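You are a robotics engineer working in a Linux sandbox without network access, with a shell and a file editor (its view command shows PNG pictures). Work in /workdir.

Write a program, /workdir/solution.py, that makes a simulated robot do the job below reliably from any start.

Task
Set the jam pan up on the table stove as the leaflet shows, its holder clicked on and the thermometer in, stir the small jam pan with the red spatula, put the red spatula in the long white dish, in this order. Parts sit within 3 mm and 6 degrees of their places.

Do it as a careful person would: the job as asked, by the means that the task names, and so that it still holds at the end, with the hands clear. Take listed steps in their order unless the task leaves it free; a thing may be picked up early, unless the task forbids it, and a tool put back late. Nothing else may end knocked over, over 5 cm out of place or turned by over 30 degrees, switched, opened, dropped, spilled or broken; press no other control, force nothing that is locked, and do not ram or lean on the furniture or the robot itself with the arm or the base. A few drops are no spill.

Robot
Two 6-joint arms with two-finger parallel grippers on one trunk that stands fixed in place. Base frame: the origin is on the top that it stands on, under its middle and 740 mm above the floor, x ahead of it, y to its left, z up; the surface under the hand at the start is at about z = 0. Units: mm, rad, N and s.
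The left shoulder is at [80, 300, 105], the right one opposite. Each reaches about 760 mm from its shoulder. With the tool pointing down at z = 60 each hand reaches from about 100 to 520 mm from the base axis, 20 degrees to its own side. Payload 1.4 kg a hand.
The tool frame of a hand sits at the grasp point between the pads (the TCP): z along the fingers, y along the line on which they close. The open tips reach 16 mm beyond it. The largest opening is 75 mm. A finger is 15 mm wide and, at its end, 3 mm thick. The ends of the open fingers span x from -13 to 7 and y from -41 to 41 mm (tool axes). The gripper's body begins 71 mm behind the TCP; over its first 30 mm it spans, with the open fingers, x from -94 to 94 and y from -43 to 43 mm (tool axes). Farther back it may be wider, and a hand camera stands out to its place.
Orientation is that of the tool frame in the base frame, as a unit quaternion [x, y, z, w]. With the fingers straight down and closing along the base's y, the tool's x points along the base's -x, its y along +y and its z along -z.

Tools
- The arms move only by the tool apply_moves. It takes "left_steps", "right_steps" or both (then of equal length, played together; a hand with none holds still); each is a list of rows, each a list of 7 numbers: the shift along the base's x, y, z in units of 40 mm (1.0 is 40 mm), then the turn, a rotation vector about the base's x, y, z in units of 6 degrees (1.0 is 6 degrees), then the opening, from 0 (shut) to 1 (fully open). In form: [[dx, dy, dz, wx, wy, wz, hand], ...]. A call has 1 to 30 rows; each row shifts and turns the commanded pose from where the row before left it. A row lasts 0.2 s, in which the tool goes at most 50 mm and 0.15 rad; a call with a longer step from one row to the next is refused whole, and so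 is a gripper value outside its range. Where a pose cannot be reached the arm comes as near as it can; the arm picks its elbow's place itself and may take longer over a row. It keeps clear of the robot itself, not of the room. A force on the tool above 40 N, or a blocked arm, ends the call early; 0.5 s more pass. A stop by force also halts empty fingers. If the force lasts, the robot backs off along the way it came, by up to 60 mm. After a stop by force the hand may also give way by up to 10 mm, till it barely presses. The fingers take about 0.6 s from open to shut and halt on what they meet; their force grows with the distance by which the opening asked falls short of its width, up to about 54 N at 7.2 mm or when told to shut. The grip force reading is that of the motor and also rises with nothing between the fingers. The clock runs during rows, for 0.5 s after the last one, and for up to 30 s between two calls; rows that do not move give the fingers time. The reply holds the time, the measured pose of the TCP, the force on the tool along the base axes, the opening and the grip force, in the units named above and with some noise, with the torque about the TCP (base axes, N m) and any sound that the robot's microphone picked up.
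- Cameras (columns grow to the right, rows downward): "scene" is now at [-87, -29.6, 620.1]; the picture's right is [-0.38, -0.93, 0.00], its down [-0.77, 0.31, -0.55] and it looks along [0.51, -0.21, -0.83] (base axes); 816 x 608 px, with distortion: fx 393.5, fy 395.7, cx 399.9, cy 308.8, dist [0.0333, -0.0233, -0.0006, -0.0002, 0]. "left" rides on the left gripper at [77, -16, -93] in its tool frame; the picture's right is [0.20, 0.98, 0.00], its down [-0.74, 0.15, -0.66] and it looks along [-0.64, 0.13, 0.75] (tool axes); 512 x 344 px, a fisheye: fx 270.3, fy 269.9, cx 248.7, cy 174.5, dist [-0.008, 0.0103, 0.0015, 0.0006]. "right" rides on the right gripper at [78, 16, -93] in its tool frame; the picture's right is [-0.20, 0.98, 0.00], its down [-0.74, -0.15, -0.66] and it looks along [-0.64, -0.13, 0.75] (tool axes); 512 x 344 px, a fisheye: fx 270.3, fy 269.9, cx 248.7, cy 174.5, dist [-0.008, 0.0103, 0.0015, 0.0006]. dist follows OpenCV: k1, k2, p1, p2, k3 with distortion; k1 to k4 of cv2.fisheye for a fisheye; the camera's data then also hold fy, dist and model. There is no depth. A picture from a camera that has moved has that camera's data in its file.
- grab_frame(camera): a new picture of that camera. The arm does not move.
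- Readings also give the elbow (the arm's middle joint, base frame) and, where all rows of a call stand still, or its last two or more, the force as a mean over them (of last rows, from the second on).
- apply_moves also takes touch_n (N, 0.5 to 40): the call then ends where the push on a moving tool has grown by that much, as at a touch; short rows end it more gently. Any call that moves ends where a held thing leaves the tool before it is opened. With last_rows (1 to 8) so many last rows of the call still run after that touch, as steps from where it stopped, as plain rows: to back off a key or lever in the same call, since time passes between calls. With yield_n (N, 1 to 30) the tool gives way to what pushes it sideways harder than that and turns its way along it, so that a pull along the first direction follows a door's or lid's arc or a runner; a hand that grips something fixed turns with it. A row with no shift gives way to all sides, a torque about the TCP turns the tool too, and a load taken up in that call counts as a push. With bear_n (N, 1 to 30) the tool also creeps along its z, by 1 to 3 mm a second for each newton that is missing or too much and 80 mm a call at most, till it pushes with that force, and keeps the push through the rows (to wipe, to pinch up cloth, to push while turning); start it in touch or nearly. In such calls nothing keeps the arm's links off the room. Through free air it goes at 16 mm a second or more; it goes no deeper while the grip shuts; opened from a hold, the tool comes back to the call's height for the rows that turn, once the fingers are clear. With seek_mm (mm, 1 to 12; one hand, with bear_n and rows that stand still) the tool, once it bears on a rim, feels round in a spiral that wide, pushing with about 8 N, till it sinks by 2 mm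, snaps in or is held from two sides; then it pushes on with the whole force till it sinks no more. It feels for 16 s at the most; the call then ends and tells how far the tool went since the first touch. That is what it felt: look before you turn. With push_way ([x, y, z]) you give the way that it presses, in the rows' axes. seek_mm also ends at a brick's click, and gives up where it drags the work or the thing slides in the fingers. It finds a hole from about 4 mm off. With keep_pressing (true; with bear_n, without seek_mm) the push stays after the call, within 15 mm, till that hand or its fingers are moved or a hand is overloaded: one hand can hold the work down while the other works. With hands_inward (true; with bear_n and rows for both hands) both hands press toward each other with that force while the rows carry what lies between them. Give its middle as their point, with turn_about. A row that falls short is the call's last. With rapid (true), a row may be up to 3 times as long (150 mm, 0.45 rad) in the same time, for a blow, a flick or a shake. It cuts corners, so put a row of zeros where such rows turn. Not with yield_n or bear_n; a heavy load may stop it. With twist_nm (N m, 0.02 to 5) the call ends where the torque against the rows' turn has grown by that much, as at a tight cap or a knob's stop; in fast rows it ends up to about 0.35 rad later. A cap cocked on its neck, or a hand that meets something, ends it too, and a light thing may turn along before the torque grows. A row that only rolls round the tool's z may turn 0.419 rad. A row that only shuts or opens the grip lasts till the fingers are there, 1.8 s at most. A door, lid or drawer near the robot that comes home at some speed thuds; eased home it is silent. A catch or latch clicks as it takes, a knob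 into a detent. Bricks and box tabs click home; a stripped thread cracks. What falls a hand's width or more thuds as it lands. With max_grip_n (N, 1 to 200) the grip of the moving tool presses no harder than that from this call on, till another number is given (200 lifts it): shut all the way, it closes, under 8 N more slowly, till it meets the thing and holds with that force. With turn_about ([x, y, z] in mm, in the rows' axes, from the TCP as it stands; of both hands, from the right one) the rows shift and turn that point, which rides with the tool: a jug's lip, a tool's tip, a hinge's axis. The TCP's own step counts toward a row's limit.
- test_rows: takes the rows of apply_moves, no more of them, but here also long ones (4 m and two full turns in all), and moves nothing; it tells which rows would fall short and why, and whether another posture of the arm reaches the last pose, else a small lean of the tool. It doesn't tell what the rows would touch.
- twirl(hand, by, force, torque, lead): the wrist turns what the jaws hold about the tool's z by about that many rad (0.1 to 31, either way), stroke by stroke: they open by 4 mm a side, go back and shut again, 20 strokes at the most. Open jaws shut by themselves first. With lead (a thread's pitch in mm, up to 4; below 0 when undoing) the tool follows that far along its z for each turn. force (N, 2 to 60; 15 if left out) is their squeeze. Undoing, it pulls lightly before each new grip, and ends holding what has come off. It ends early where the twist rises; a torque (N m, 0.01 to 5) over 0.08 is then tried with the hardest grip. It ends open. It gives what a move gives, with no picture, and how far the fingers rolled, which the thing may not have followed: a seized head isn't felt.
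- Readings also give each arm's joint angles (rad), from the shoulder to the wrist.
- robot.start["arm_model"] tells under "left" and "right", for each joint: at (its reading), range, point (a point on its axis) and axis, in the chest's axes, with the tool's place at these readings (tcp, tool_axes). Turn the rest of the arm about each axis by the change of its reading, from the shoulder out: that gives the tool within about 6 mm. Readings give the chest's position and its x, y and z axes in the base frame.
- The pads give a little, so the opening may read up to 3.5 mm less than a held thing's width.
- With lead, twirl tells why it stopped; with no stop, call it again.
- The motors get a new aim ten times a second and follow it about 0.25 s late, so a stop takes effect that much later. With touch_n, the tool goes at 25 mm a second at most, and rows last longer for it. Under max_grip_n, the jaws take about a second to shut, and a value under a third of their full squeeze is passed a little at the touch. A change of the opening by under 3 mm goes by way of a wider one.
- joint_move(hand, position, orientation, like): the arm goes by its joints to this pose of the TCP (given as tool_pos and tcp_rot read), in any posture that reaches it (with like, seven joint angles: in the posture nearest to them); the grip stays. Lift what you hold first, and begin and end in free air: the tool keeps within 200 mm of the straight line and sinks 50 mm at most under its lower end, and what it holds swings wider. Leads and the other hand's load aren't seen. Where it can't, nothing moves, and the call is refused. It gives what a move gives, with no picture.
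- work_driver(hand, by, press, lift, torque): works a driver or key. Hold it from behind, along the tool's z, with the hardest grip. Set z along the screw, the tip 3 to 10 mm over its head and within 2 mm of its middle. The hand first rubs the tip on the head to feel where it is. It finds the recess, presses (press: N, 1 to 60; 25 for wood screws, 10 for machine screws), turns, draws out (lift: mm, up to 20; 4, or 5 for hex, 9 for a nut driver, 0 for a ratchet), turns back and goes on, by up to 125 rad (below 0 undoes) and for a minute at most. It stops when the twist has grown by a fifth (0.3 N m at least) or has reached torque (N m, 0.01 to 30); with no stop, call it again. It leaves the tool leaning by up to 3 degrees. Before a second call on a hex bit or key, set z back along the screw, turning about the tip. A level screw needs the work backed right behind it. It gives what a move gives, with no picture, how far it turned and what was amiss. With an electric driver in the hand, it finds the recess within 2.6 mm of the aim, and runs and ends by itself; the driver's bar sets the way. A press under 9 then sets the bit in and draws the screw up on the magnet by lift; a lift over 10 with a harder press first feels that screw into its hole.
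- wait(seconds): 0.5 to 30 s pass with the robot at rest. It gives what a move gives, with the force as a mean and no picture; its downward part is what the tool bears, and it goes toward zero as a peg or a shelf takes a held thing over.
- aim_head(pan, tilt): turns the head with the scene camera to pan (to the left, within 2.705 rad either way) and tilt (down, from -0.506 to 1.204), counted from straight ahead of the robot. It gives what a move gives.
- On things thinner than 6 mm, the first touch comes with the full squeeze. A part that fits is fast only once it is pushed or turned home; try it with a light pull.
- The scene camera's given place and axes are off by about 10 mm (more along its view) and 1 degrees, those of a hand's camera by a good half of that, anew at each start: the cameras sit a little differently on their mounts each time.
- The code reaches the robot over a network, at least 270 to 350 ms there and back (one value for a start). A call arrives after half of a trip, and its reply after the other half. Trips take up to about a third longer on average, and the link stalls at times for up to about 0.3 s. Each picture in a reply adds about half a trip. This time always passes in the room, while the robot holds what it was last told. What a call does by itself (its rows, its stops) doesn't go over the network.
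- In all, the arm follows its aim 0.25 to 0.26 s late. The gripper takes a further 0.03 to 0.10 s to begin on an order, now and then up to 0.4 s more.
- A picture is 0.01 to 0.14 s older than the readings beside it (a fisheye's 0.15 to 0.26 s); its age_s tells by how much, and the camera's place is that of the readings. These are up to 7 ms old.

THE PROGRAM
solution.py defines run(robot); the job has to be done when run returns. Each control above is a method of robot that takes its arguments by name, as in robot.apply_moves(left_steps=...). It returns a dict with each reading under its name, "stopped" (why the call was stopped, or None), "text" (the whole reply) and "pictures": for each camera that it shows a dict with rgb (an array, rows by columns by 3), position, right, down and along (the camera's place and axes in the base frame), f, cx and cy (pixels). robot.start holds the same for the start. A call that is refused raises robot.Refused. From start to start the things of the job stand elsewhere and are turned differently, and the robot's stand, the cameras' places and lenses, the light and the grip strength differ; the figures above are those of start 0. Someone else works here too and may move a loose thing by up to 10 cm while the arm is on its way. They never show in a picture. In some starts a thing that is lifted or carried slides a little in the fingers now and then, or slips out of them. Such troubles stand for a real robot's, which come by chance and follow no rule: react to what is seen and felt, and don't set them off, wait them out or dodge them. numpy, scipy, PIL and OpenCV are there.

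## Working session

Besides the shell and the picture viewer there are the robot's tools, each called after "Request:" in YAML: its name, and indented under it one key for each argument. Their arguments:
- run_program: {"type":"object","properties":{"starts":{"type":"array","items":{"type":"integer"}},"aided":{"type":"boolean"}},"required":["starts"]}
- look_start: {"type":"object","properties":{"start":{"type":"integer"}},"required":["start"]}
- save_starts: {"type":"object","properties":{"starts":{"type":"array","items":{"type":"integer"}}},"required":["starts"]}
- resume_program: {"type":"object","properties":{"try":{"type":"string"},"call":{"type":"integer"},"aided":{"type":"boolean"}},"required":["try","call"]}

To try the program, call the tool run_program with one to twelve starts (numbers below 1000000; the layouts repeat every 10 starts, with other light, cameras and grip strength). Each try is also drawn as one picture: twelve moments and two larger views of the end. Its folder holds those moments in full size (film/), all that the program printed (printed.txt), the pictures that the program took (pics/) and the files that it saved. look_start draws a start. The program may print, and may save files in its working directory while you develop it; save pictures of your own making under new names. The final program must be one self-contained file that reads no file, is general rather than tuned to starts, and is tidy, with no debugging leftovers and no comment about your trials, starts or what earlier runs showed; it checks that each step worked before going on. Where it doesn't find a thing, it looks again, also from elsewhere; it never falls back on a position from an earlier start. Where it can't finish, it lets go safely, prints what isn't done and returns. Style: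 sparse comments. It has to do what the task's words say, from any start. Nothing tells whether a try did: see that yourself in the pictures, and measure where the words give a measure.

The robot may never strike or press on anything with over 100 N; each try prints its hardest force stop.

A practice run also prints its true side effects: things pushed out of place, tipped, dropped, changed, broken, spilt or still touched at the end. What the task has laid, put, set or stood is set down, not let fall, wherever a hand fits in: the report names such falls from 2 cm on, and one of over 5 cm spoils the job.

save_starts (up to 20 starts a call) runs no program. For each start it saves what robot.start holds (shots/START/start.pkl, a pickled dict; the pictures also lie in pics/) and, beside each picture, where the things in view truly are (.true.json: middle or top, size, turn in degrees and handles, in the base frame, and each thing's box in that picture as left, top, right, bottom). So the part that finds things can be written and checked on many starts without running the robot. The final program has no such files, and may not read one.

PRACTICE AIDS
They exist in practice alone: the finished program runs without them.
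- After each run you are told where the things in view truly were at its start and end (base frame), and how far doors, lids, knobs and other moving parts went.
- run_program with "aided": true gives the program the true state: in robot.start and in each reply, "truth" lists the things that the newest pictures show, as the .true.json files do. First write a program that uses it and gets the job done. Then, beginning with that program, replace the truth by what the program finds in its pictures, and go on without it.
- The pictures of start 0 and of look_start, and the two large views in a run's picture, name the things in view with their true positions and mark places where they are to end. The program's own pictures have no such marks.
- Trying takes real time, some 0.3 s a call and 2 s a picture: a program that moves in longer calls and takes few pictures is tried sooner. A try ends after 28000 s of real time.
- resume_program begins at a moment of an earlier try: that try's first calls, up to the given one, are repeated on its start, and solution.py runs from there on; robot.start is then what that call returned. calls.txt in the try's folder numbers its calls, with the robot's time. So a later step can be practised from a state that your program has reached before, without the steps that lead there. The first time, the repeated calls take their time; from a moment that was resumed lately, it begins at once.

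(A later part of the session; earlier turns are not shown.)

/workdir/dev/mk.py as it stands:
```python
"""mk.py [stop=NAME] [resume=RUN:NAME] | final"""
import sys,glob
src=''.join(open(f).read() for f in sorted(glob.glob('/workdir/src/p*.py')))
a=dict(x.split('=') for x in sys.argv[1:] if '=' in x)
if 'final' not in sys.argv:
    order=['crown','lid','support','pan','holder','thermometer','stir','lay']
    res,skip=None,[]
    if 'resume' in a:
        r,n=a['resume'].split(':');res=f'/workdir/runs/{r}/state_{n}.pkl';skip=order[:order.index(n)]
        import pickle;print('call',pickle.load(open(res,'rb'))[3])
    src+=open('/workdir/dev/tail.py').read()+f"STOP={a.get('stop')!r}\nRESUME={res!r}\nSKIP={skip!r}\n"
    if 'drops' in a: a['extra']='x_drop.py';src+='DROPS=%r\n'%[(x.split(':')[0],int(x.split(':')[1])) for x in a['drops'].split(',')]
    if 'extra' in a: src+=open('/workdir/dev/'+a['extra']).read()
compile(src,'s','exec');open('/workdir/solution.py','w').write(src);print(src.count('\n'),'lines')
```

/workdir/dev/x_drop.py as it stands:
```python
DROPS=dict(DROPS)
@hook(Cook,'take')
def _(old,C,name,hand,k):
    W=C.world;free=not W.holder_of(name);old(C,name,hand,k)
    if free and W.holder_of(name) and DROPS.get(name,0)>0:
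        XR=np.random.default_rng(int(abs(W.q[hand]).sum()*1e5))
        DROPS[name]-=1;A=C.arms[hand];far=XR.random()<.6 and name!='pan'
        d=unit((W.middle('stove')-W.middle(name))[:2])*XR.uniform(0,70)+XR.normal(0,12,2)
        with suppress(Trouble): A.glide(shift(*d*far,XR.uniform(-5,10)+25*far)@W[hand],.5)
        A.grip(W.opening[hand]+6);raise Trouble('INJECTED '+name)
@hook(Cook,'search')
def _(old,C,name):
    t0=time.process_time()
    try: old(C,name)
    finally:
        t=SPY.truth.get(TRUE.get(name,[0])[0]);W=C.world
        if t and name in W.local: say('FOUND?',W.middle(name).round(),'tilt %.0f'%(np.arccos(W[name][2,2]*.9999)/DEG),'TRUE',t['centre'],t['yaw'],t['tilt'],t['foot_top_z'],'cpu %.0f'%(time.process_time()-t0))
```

```bash
cd /workdir; cat src/p3_see.py
```

```text
# Pictures

# Middle and width of each paint in log lightness and in Lab chroma over lightness.
PAINTS = {
    "black": ([3.1, 0.03, 0.11], [0.6, 0.2, 0.28]), "brass": ([3.9, 0.13, 0.67], [1.0, 0.24, 0.18]),
    "cream": ([4.15, -0.01, 0.18], [0.9, 0.1, 0.15]), "purple": ([3.95, 0.14, -0.02], [0.8, 0.11, 0.22]),
    "red": ([3.8, 0.76, 0.52], [0.9, 0.33, 0.28]), "steel": ([4.1, 0.02, 0.09], [0.8, 0.11, 0.18]),
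    "white": ([4.35, 0.0, 0.12], [0.65, 0.09, 0.15])}
Fit = namedtuple("Fit", "T information score borders count share cover centre")


def tone(lab):
    light = np.maximum(lab[..., :1], 0) + 16
    return np.concatenate([np.log(light), lab[..., 1:] / light], -1)


def likeness(tones, middle, width):
    return 1 / (1 + np.sum(((tones - np.float32(middle)) / np.float32(width)) ** 2, -1) ** 2)


def white_balance(pictures):
    """Gains that bring the brightest pale spots of a camera's pictures to a standard off-white."""
    rgb = np.concatenate([cv2.blur(np.float32(picture["rgb"]), (3, 3))[::3, ::3].reshape(-1, 3) for picture in pictures])
    rgb = rgb[(rgb.max(1) < 250) & (rgb.min(1) > 0.62 * rgb.max(1))]
    return np.array([0.74, 0.72, 0.66]) / np.median(rgb[rgb[:, 1] >= np.percentile(rgb[:, 1], 92)], axis=0)


def behind(P, tris):
    """Which points a closed mesh hides; both are given in the camera's frame."""
    a, b, c = tris[:, 0], tris[:, 1], tris[:, 2]
    out = np.zeros(len(P), bool)
    rays = unit(tris.reshape(-1, 3))
    axis = unit(rays.min(0) + rays.max(0))
    widest = (rays @ axis).min()
    near = unit(P) @ axis >= (widest if widest > 0 else -1)
    if near.any():
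        volume = np.sum(a * np.cross(b, c), 1)
        k = volume < -1e-3
        Q = np.float32(P[near] - 0.6 * unit(P[near]))
        u, v, w = (Q @ np.float32(np.cross(m[k], n[k]) / volume[k, None]).T for m, n in ((b, c), (c, a), (a, b)))
        out[near] = ((u >= 0) & (v >= 0) & (w >= 0) & (u + v + w > 1)).any(1)
    return out


def camera_pose(picture):
    axes = np.array([picture["right"], picture["down"], picture["along"]], float).T
    return pose(Rotation.from_matrix(axes).as_matrix(), picture["position"])


class Shot:
    """One picture with its lens, and what of the robot stands in its view."""

    def __init__(self, camera, picture, gains):
        self.camera, self.T, self.q = camera, camera_pose(picture), {}
        rgb = np.float32(picture["rgb"] * gains).clip(0, 1)
        self.lab = cv2.GaussianBlur(cv2.cvtColor(rgb, cv2.COLOR_RGB2Lab), (0, 0), 0.6)
        self.f = np.array([picture["f"], picture.get("fy", picture["f"])], float)
        self.c = np.array([picture["cx"], picture["cy"]], float)
        self.k = np.r_[np.asarray(picture.get("dist", []), float), np.zeros(5)][:5]
        self.fisheye = picture.get("model") == "fisheye"
        self.size = np.array(self.lab.shape[1::-1])
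        self.gripper = np.zeros(self.lab.shape[:2], np.uint8)
        self.robot_tris, self.balls = [], np.zeros((0, 4))

    def lens(self, P):
        k = self.k
        if self.fisheye:
            r = np.hypot(P[..., 0], P[..., 1]) + 1e-9
            t = np.arctan2(r, P[..., 2])
            s = np.minimum(t, 1.3) ** 2
            u = P[..., :2] * (t * (1 + s * (k[0] + s * (k[1] + s * (k[2] + s * k[3])))) / r)[..., None]
        else:
            x, y = (P[..., i] / np.maximum(P[..., 2], 1e-3) for i in (0, 1))
            s = np.minimum(x * x + y * y, 2.5)
            g = 1 + s * (k[0] + s * (k[1] + s * k[4]))
            u = np.stack([x * g + 2 * k[2] * x * y + k[3] * (s + 2 * x * x),
                          y * g + 2 * k[3] * x * y + k[2] * (s + 2 * y * y)], -1)
        return u * self.f + self.c

    def inside(self, P, border=4):
        uv = self.lens(P)
        ok = (P[..., 2] > 20) & (uv > border).all(-1) & (uv < self.size - 1 - border).all(-1)
        return ok & (norm(uv - self.c, axis=-1) < (284 - border if self.fisheye else 1.4 * self.f[0]))

    def under_gripper(self, uv):
        u, v = np.moveaxis(np.clip(np.rint(uv), 0, self.size - 1).astype(int), -1, 0)
        return self.gripper[v, u] > 0

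    def under_arm(self, P):
        centres, radii = self.balls[:, :3], self.balls[:, 3] + 6
        along = unit(P) @ centres.T
        return ((np.sum(centres ** 2, 1) - along ** 2 < radii ** 2) & (along > radii)
                & (along < norm(P, axis=-1, keepdims=True))).any(-1)


class Outline:
    """The visible edge points of a mesh at the pose T in the camera's frame."""

    def __init__(self, shot, mesh, T, screens=(), most=500, near=False):
        P, D, N, paints = mesh.edge_points(inv(T)[:3, 3], 2.5 / shot.f[0], most)
        Q = xf(T, P)
        k = np.flatnonzero(~behind(Q, xf(T, mesh.tris)))
        facing = paints[k]
        k = k[shot.inside(Q[k])]
        k = k[~shot.under_arm(Q[k])]
        k = k[~(shot.under_gripper(shot.lens(Q[k])) & ((paints[k] == "black") | (norm(Q[k], axis=1) > 140)))]
        for tris in screens:
            k = k[~behind(Q[k], tris)]
        self.shot, self.count, self.share = shot, len(k), len(k) / max(len(facing), 1)
        self.coats = [paints[k] == coat for coat in mesh.coats]
        self.cover = min(np.sum(paints[k] == coat) / max(np.sum(facing == coat), 1) for coat in mesh.coats)
        self.P, self.paints, self.rim, self.range = P[k], paints[k], N[k].any(1), norm(Q[k], axis=1)
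        self.uv = shot.lens(Q[k])
        slope = np.stack([(shot.lens(Q[k] + 0.01 * axis) - self.uv) / 0.01 for axis in T[:3, :3].T], -1)
        along = unit(np.einsum("ijk,ik->ij", slope, D[k]))
        normal = along[:, ::-1] * [-1, 1]
        g = np.einsum("ij,ijk->ik", normal, slope)
        outward = np.where(np.sum(g * N[k], 1) < 0, -1, 1)[:, None]
        self.along, self.normal, self.J = along, normal * outward, np.c_[g, np.cross(self.P, g)] * outward

    def scan(self, reach):
        """Contrast, likeness to the wanted edge and lightness at each half pixel across each point."""
        at = self.uv[:, None] + np.arange(-reach - 2, reach + 2.1, 0.5)[:, None] * self.normal[:, None]
        a, b, c = (cv2.remap(self.shot.lab, np.float32(at + side * self.along[:, None]), None, cv2.INTER_CUBIC,
                             borderMode=cv2.BORDER_REPLICATE) for side in (-1.2, 0, 1.2))
        lab, askew = (a + b + c) / 3, np.sum((a - c)[:, 4:-4] ** 2, 2)
        contrast = norm(lab[:, 6:-2] + lab[:, 5:-3] - lab[:, 3:-5] - lab[:, 2:-6], axis=2) / 3
        like = self.likeness(lab)
        within, without = like[:, :-8], like[:, 8:]
        match = np.where(self.rim[:, None], within * (1 - 0.4 * without), np.maximum(within, without))
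        contrast[self.shot.under_gripper(at[:, 4:-4]) & (self.range[:, None] > 140)] = 0
        return contrast, contrast ** 2 / (contrast ** 2 + askew + 2.5) * (0.3 + 0.7 * match), lab[..., 0]

    def borders(self):
        """How clearly each main paint ends at the silhouette."""
        at = self.uv[:, None] + np.array([-3, -2, -1, 2.5, 4])[:, None] * self.normal[:, None]
        like = self.likeness(cv2.remap(self.shot.lab, np.float32(at), None, cv2.INTER_LINEAR))
        step = (like[:, :3].max(1) - like[:, 3:].mean(1)).clip(0.03)
        return [step[k].mean() for k in self.rim & self.coats if k.sum() > 0.06 * self.rim.sum()] or [0.03]

    def likeness(self, lab):
        return likeness(tone(lab), *np.moveaxis(np.array([PAINTS[paint] for paint in self.paints])[:, None], 2, 0))

    def offsets(self, width):
        """How far the best nearby edge lies from each point, in pixels, and how good it is."""
        contrast, quality, light = self.scan(5)
        steps = np.arange(-4.5, 4.6, 0.5)
        a, b, c = contrast[:, :-2], contrast[:, 1:-1], contrast[:, 2:]
        quality = quality[:, 1:-1] * ((b >= a) & (b > c))
        best = np.argmax(quality * b ** 0.3 * np.exp(-0.5 * (steps / width) ** 2), 1)
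        a, b, c, quality = (v[np.arange(self.count), best] for v in (a, b, c, quality))
        within, without = (light[np.arange(self.count), best + k] + 16 for k in (1, 9))
        bleed = 0.4 * self.shot.fisheye * (within - without) / (within + without)
        return steps[best] + np.clip(0.25 * (a - c) / np.minimum(a - 2 * b + c, -1e-6), -0.3, 0.3) - bleed, quality


def search(outline, scatter, penalty):
    """The twist, drawn from about scatter, that lays an outline best on the picture's edges."""
    root = np.linalg.cholesky(scatter)
    reach = int(min(3 * norm(outline.J @ root) / outline.count ** 0.5 + 3, 70))
    quality = outline.scan(reach)[1]
    keep = np.arange(0, outline.count, 1 + outline.count // 200)
    quality, J = quality[keep], outline.J[keep]
    mean, rows = np.zeros(6), np.arange(len(keep))[:, None]
    for _ in range(6):
        blur = max(0.5 * norm(J @ root) / len(keep) ** 0.5, 0.5)
        soft = gaussian_filter1d(maximum_filter1d(quality, 2 * int(blur) + 1), blur)
        soft[:, [0, -1]] = soft.mean(1, keepdims=True)
        x = mean + RANDOM.normal(size=(900, 6)) @ root.T
        columns = np.clip(2 * (J @ x.T + reach) + 0.5, 0, 4 * reach).astype(int)
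        best = x[np.argsort(penalty(x) - soft[rows, columns].mean(0))[:40]]
        mean, root = best.mean(0), np.linalg.cholesky(1.2 * np.cov(best.T) + 1e-6 * scatter)
    return mean


def align(trace, T0, cov):
    """Fits a pose near T0 to a picture; trace gives the outline for a pose."""
    T, scatter, prior = T0, cov, np.linalg.inv(cov)
    outline = trace(T)
    while outline.count >= 12 and np.sum(outline.J @ scatter * outline.J) > outline.count:
        x0 = six(inv(T0) @ T)
        T = T @ twist(search(outline, scatter, lambda x: 0.002 * np.sum((x + x0) @ prior * (x + x0), 1)))
        outline, scatter = trace(T), scatter * 0.12
    for width in (2.0, 1.2):
        if outline.count < 12:
            return None
        r, quality = outline.offsets(width)
        sigma = np.hypot(0.4, 0.3 * outline.shot.f[0] / outline.range)
        x0, x = six(inv(T0) @ T), np.zeros(6)
        for _ in range(4):
            agree = 1 / (1 + ((r - outline.J @ x) / (width * sigma)) ** 2)
            weight = quality * agree / sigma ** 2 * 1.2 / outline.count ** 0.5
            information = outline.J.T @ (outline.J * weight[:, None])
            x = np.linalg.solve(information + prior, outline.J.T @ (weight * r) - prior @ x0)
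        score = np.mean(quality * np.exp(-0.5 * ((r - outline.J @ x) / (2 * sigma)) ** 2))
        T = T @ twist(x)
        fit = Fit(T, information, score, outline.borders(), outline.count, outline.share, outline.cover, outline.P.mean(0))
        outline = trace(T) if width > 1.5 else outline
    return fit


# What the robot believes

class World:
    """A tree of frames (cameras, arms, things) whose errors share one Kalman filter."""

    def __init__(self, start):
        names = ["scene camera", *MESH] + [h + part for h in SIDE for part in ("", " base", " joints", " sag", " camera")]
        self.slot = {name: slice(6 * i, 6 * i + 6) for i, name in enumerate(names)}
        self.P = np.zeros((6 * len(names),) * 2)
        self.local, self.parent, self.values = {}, {}, {}
        self.q, self.link_q, self.opening, self.force, self.gains = {}, {}, {}, {}, {}
        self.clicked, self.fallen = False, set()
        self.put("scene camera", camera_pose(start["pictures"]["scene"]), spread([8, 8, 14], 0.8))
        for hand in SIDE:
            self.q[hand] = self.link_q[hand] = read_joints(start, hand)
            self.opening[hand] = start[hand + "_opening"]
            for part, mean, deviation in ((" joints", [0, 0.5, 0.5, 0, 0, 0], [0.45, 0.7, 0.7, 2.6, 1.8, 2.6]),
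                                          (" sag", [0, 0.04, 0, 0.3, 0.7, 0.5], [0.01, 0.04, 0.04, 0.2, 0.2, 0.3])):
                self.values[hand + part] = np.radians(mean)
                self.P[self.slot[hand + part], self.slot[hand + part]] = np.diag(np.radians(deviation) ** 2)
            self.put(hand + " base", turn(Y_AXIS, -DEG), spread([11, 3.5, 3], [0.25, 0.5, 0.05]))
            self.put(hand, np.eye(4), TOOL_NOISE, hand + " base")
            self.put(hand + " camera", MOUNT[hand], spread([4, 4, 8], 0.5), hand)

    def put(self, name, local, cov, parent=None):
        s = self.slot[name]
        self.local[name], self.parent[name] = local, parent
        self.P[s], self.P[:, s] = 0, 0
        self.P[s, s] = cov

    def chain(self, name):
        """A frame's pose, and how its twist in the base frame depends on the filter's state."""
        if name is None:
            return np.eye(4), np.zeros((6, len(self.P)))
        T, J = self.chain(self.parent[name])
        if name in SIDE:
            frames = link_frames(name, self.posture(name))
            J[:, self.slot[name + " joints"]] = adjoint(T) @ joint_twists(name, frames)
            J[:, self.slot[name + " sag"]] = J[:, self.slot[name + " joints"]] * own_load(name, self.q[name])
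            T = T @ frames[-1] @ TOOL_OFFSET
        T = T @ self.local[name]
        J[:, self.slot[name]] = adjoint(T)
        return T, J

    def __getitem__(self, name):
        if name in SIDE:
            return self.tool(name, self.posture(name))
        return self[self.parent[name]] @ self.local[name] if name else np.eye(4)

    def bend(self, hand, q):
        """How far the joints truly stand beyond their readings."""
        return self.values[hand + " joints"] + self.values[hand + " sag"] * own_load(hand, q)

    def posture(self, hand):
        return self.link_q[hand] + self.bend(hand, self.q[hand])

    def tool(self, hand, q):
        return self.local[hand + " base"] @ fk(hand, q) @ TOOL_OFFSET @ self.local[hand]

    def reach(self, hand, T):
        """Postures for true tool poses, and their least distance to a limit (below 0: out of reach)."""
        q, room = ik(hand, inv(self.local[hand + " base"]) @ T @ inv(TOOL_OFFSET @ self.local[hand]))
        motors = q - self.values[hand + " joints"]
        return q, np.minimum(np.minimum(motors - Q_LOW, Q_HIGH - motors).min(-1), room / 100)

    def balls(self, hand, q, carried=np.zeros((0, 4))):
        return xf_balls(self.local[hand + " base"], arm_balls(hand, q, carried))

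    def read(self, reply):
        for hand in SIDE:
            self.moved(hand, read_joints(reply, hand))
            self.opening[hand], self.force[hand] = reply[hand + "_opening"], np.array(reply[hand + "_force"])
        for sound in re.findall(r"\b(snap|pop)\b", reply["text"]):
            self.clicked = sound == "snap"

    def moved(self, hand, q):
        s, keep = self.slot[hand], np.exp(-np.abs(q - self.q[hand]).max() / 0.5)
        self.q[hand], self.link_q[hand] = q, np.clip(self.link_q[hand], q - BACKLASH, q + BACKLASH)
        self.local[hand] = twist(keep * six(self.local[hand]))
        self.P[s] *= keep
        self.P[:, s] *= keep
        self.P[s, s] += (1 - keep ** 2) * TOOL_NOISE

    def things(self):
        return [name for name in MESH if name in self.local]

    def holder_of(self, name):
        return self.parent[name] if self.parent[name] in SIDE else None

    def riders(self, frame):
        """The things that move with a frame."""
        direct = [name for name in self.things() if self.parent[name] == frame]
        return direct + [name for child in direct for name in self.riders(child)]

    def middle(self, name):
        return xf(self[name], MESH[name].middle)[0]

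    def looseness(self, name, mm, degrees):
        """A thing's own covariance for sliding on what it stands on, or between the fingers."""
        if self.parent[name] in SIDE:
            A, cov = adjoint(inv(self.local[name])), spread([mm, 0.3 * mm, mm], [0.5 * degrees, degrees, 0.5 * degrees])
        else:
            A = adjoint(inv(self[name]) @ pose(p=self.middle(name)))
            height, tilt = np.minimum((7, 7) if name in self.fallen else PARTS[name].slack, (mm, degrees))
            cov = spread([mm, mm, height], [tilt, tilt, degrees])
        return A @ cov @ A.T

    def enter(self, name, T, mm, degrees, parent=None):
        self.put(name, inv(self[parent]) @ T, 0, parent)
        self.loosen(name, mm, degrees)

    def attach(self, name, parent, mm, degrees, change=np.eye(4)):
        """Lets a thing ride on another frame, with a change of pose in its own axes."""
        T, H, _ = self.relative(parent, name)
        F = np.eye(len(self.P))
        F[self.slot[name]] = adjoint(inv(change)) @ H
        self.local[name], self.parent[name], self.P = T @ change, parent, F @ self.P @ F.T
        self.loosen(name, mm, degrees)

    def drop(self, name):
        self.attach(name, None, 0, 0)
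        self.fallen.add(name)

    def loosen(self, name, mm, degrees):
        self.P[self.slot[name], self.slot[name]] += self.looseness(name, mm, degrees)

    def relative(self, frame, name):
        """A thing's pose in a frame, how its own twist depends on the state, and that twist's covariance."""
        (A, JA), (B, JB) = self.chain(frame), self.chain(name)
        H = adjoint(inv(B)) @ (JB - JA)
        return inv(A) @ B, H, H @ self.P @ H.T + spread(0.01, 0.001)

    def believe(self, shot, name, fit):
        """Takes in a fit, allowing for its bias along and across the line of sight."""
        ray, bias = (fit.centre if name in LONG else MESH[name].middle) - inv(fit.T)[:3, 3], spread(0, 0.15)
        bias[:3, :3] = 0.013 ** 2 * np.outer(ray, ray) + 0.0008 ** 2 * (ray @ ray) * np.eye(3)
        if name in LONG:
            axis, unseen = unit(np.cross(ray, UP)), 1.1 - fit.share
            for mode in (np.r_[0.08 * ray, 0, 0, 0], 0.2 * np.r_[np.cross(fit.centre, axis), axis]):
                bias += unseen ** 2 * np.outer(mode, mode)
        self.correct(shot.camera, name, fit.T, np.linalg.solve(np.eye(6) + fit.information @ bias, fit.information))

    def correct(self, frame, name, measured, information):
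        for _ in range(3):
            T, H, S = self.relative(frame, name)
            error = six(inv(T) @ measured)
            weight = np.linalg.solve(np.eye(6) + information @ S, information)
            if error @ weight @ error < 30:
                break
            self.loosen(name, max(norm(error[:3]), 1), max(norm(error[3:]) / DEG, 1))
        gain = self.P @ H.T @ weight
        self.P -= gain @ H @ self.P
        self.P = (self.P + self.P.T) / 2
        step = gain @ error
        for key in self.local:
            self.local[key] = self.local[key] @ twist(step[self.slot[key]])
        for key in self.values:
            self.values[key] = self.values[key] + step[self.slot[key]]

    def fingers(self, hand):
        return {side: shift(0, side * self.opening[hand] / 2) for side in FINGERS}

    def find_mount(self, hand, pictures):
        """Measures where a hand's camera sits from the outline of its open fingers."""
        mesh = Mesh(*((xf(T, FINGERS[side].tris.reshape(-1, 3)), np.arange(FINGERS[side].tris.size // 3).reshape(-1, 3),
                       "black") for side, T in self.fingers(hand).items()))
        mesh.sharp[:] = False
        cuff, A = Mesh(box(-80, 8, -70, 70, -130, -44, "black")), adjoint(MOUNT[hand])
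        fits = [align(lambda T: Outline(shot, mesh, T, [xf(T, cuff.tris)], 900), inv(MOUNT[hand]),
                      A @ spread([4, 4, 8], 0.4) @ A.T)
                for shot in 2 * [Shot(hand, picture, self.gains[hand]) for picture in pictures]]
        fit = max(filter(None, fits), key=lambda fit: fit.score)
        self.put(hand + " camera", inv(fit.T), spread(0.25, 0.08), hand)

    def shot(self, camera, picture, q=None):
        shot = Shot(camera + " camera", picture, self.gains[camera])
        shot.q = dict(q or self.q)
        self.recall(shot)
        view = inv(shot.T)
        for hand in SIDE:
            tool = view @ self[hand]
            tris = [xf(tool @ T, FINGERS[side].tris) for side, T in self.fingers(hand).items()]
            shot.robot_tris += tris
            balls = xf_balls(view, self.balls(hand, self.posture(hand)))
            shot.balls = np.r_[shot.balls, balls[:10] if hand == camera else balls]
            if hand == camera:
                for corners in np.concatenate(tris + [xf(tool, PALM.tris)]):
                    rim = np.concatenate(np.linspace(corners, np.roll(corners, -1, 0), 8, axis=1))
                    if (rim[:, 2] > 5).any():
                        cv2.fillPoly(shot.gripper, [np.int32(np.rint(shot.lens(rim[rim[:, 2] > 5])))], 1)
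                shot.gripper = cv2.dilate(shot.gripper, np.ones((7, 7), np.uint8))
        return shot

    def recall(self, shot):
        """Goes back to the arms' postures of an earlier picture."""
        for hand in SIDE:
            self.moved(hand, shot.q[hand])
        shot.T = self[shot.camera]
        return shot

    def screens(self, shot, name):
        view = inv(shot.T)
        return shot.robot_tris + [xf(view @ self[other], MESH[other].tris) for other in self.things() if other != name]

    def tracer(self, shot, name):
        screens = self.screens(shot, name)
        return lambda T: Outline(shot, MESH[name], T, screens)

    def measure(self, shot, name, wide=True):
        T, _, S = self.relative(shot.camera, name)
        trace = self.tracer(shot, name)
        fit = align(trace, T, 2 * S + self.looseness(name, 0.7, 0.7))
        hand = self.holder_of(name)
        snug = self.parent[name] in ("pan", "holder") or hand and (
            MESH[name].radius < 50 or name in LONG and shot.camera.startswith(hand))
        if wide and not snug and fit and fit.share > 0.3 and merit(name, fit) < 0.95:
            other = align(trace, T, 2 * S + self.looseness(name, 7, 5))
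            if merit(name, other) > max(merit(name, fit) + 0.13, 0.55) and other.share > 0.3:
                return other
        return fit

    def observe(self, shot, names=None):
        """Corrects the beliefs by a picture, beginning with what shows best; gives the fits that were believed."""
        names, seen = [name for name in dict.fromkeys(names or MESH) if name in self.local], {}
        fits = {name: self.measure(shot, name) for name in names}
        order = sorted((name for name in names if fits[name]), key=lambda name: -evidence(name, fits[name]))
        for name in order:
            fit = self.measure(shot, name) if seen else fits[name]
            T, _, S = self.relative(shot.camera, name)
            doubt = np.trace(S[:3, :3]) ** 0.5
            least, share = (0.4, 0.25) if self.holder_of(name) else (np.interp(doubt, (3, 6), (0.42, 0.55)), 0.45)
            if merit(name, fit) > least and fit.share > min(0.15 + 2 * doubt / MESH[name].radius, share):
                self.loosen(name, 0.1, 0.1)
                self.believe(shot, name, fit)
                seen[name], shot.T = fit, self[shot.camera]
        return seen


def merit(name, fit, pool=gmean):
    """How well a fit matches; about 1 where the thing truly is."""
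    return fit.score * pool(fit.borders) ** 0.35 / PARTS[name].clarity if fit else 0.0


def evidence(name, fit):
    return (merit(name, fit) - 0.5) * (fit.count * fit.share) ** 0.5
```

```bash
cd /workdir; python dev/mk.py; cat dev/tail.py
```

```text
2097 lines


# ---- development harness ----
import pickle, copy, time, traceback, sys, os
np.set_printoptions(precision=1, suppress=True, linewidth=200)
TRUE={'stove':('table stove',[0,-6,35.5]),'crown':('brass burner crown',[0,0,8]),'lid':('small burner lid',[0,0,8]),'support':('pan support',[0,0,21.5]),
   'pan':('small jam pan',[0,3.2,37.5]),'holder':('thermometer holder',[0,0,16]),'thermometer':('sugar thermometer',[0,0,102.5]),'spatula':('red spatula',[0,0,125])}
def sixd(T): return six(T)*[1,1,1,1/DEG,1/DEG,1/DEG]
class Spy:
    def __init__(s, robot):
        s.r, s.start, s.Refused, s.n, s.t, s.truth = robot, robot.start, robot.Refused, 0, 0, {}
    def __getattr__(s, name):
        def call(**k):
            s.n += 1
            r = getattr(s.r, name)(**k)
            s.t = r.get('time', s.t)
            if name == 'grab_frame':
                s.truth.update({t['name']: t for t in r.get('truth', [])})
            else:
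                s.reply = r
                odd = [l for l in r['text'].split('\n') if l.split(':')[0] not in KNOWN and 'joints allow' not in l and 'mean force' not in l and 'stops so far' not in l]
                if odd or r['stopped']: say('  TEXT', r['stopped'], ' | '.join(odd)[:400])
            return r
        return call
KNOWN = set()
LOG = {'obs': [], 'drive': []}
def say(*a): print('%d %.0f' % (SPY.n, SPY.t), *a, flush=True)
def hook(cls, name):
    def deco(f):
        old = getattr(cls, name)
        setattr(cls, name, lambda self, *a, **k: f(old, self, *a, **k))
    return deco
@hook(World, 'shot')
def _(old, W, camera, picture, q=None):
    LOG['obs'].append(dict(n=SPY.n, cam=camera, world=copy.deepcopy(W), truth=list(SPY.truth.values()), q=q, pic=dict(picture, rgb=cv2.imencode('.png', picture['rgb'])[1])))
    return old(W, camera, picture, q)
@hook(World, 'observe')
def _(old, W, shot, names=None):
    before = {n: W.relative(shot.camera, n)[0] for n in W.things()}
    seen = old(W, shot, names)
    if names and len(names) < 9:
        LOG['obs'][-1]['names'] = list(names)
        say('    see#%d' % (len(LOG['obs']) - 1), shot.camera[:-7], *['%s %.2f/%.2f d%.1f' % (n[:5], merit(n, seen[n]), seen[n].share, apart(before[n], W.relative(shot.camera, n)[0], MESH[n].skin)) if n in seen else n[:5] + ' --' for n in dict.fromkeys(names)])
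    return seen
@hook(Arm, 'drive')
def _(old, A, postures, free):
    lead = A.lead.copy()
    old(A, postures, free)
    W, h = A.world, A.hand
    say('    go', h[0], len(postures), W[h][:3, 3].round(), 'off', (W[h] - W.tool(h, postures[-1]))[:3, 3], 'F', np.round(SPY.reply[h + '_force']), 'op', W.opening[h])
@hook(Arm, 'grip')
def _(old, A, *a):
    old(A, *a); say('   grip', A.hand, a, A.world.opening[A.hand], SPY.reply[A.hand + '_finger_force'])
@hook(Planner, 'plan')
def _(old, P, name, *a):
    r = old(P, name, *a); say('PLAN', name, r[:3]); return r
@hook(Cook, 'steer')
def _(old, C, hand, target, *a, **k):
    n = SPY.n
    try: return old(C, hand, target, *a, **k)
    finally: say('  steer', SPY.n - n, 'calls', sixd(inv(C.world[hand]) @ target()))
def save_state(C, tag):
    if os.path.exists('state_%s.pkl' % tag): return
    arms = {h: {k: v for k, v in vars(a).items() if k != 'robot'} for h, a in C.arms.items()}
    pickle.dump((C.world.__dict__, {k: v for k, v in vars(C.planner).items() if k in ('first', 'unknown')}, {h: {k: v for k, v in a.items() if k != 'world'} for h, a in arms.items()}, SPY.n, SPY.first), open('state_%s.pkl' % tag, 'wb'))
    say('STATE', tag, 'cpu %.0f' % time.process_time())
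@hook(Cook, 'fit')
def _(old, C, name):
    if name in SKIP: return
    save_state(C, name)
    if name == STOP: raise KeyboardInterrupt
    old(C, name)
for _n in ('stir', 'lay'):
    @hook(Cook, _n)
    def _(old, C, name=_n):
        if name in SKIP: return
        save_state(C, name)
        if name == STOP: raise KeyboardInterrupt
        old(C)
def true_seat(n):
    b = SEATS[n].base
    if TRUE[n][0] not in SPY.truth: return ''
    A, B = SPY.truth[TRUE[n][0]], SPY.truth[TRUE[b][0]]
    d = rot([0, 0, -B['yaw'] * DEG]) @ (np.array(A['centre']) - B['centre'])
    return 'TRUE %s yaw %.0f tilt %.0f' % (d[:2] + TRUE[b][1][:2] - TRUE[n][1][:2] - SEATS[n].poses[0][:2, 3], wrap((A['yaw'] - B['yaw']) * DEG) / DEG, A['tilt']) + ' z %s' % A['foot_top_z']
@hook(Cook, 'seated')
def _(old, C, n, *a):
    r = old(C, n, *a); W, s = C.world, SEATS[n]
    if W.parent[n] == s.base and LOG.get('last') != (n, SPY.n):
        LOG['last'] = n, SPY.n
        e = min((C.misfit(n, p) for p in W[s.base] @ s.poses), key=lambda e: norm(e[3:])); R = W[s.base][:3, :3]
        say(' SEATED', n, r, e[:3] @ R, e[3:] @ R / DEG, true_seat(n))
    return r
@hook(Cook, 'check_pan')
def _(old, C, *a):
    if 'holder' not in SKIP or a: old(C, *a)
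@hook(Cook, 'recover')
def _(old, C, trouble):
    say('TROUBLE', trouble)
    if not isinstance(trouble, Trouble): traceback.print_exception(trouble, file=sys.stdout)
    old(C, trouble)
@hook(Cook, 'search')
def _(old, C, name):
    old(C, name); say('FOUND', name, sixd(C.world[name]))
@hook(Cook, 'survey')
def _(old, C):
    if not RESUME: return old(C)
    w, p, arms, SPY.n, _ = STATE
    vars(C.world).update(w); vars(C.planner).update(p); C.planner.map_room()
    for h in SIDE: vars(C.arms[h]).update(arms[h])
real_run = run
def run(robot):
    global SPY, STATE
    SPY = Spy(robot)
    if RESUME:
        STATE = pickle.load(open(RESUME, 'rb')); SPY.start = STATE[-1]
    SPY.first = SPY.start
    KNOWN.update(SPY.start)
    try: real_run(SPY)
    except KeyboardInterrupt: pass
    except Exception: traceback.print_exc(file=sys.stdout)
    finally:
        for o in LOG['obs']: o['world'] = vars(o['world'])
        pickle.dump(LOG, open('log.pkl', 'wb')); say('END cpu %.0f' % time.process_time()); print(' ' * 2500)
```

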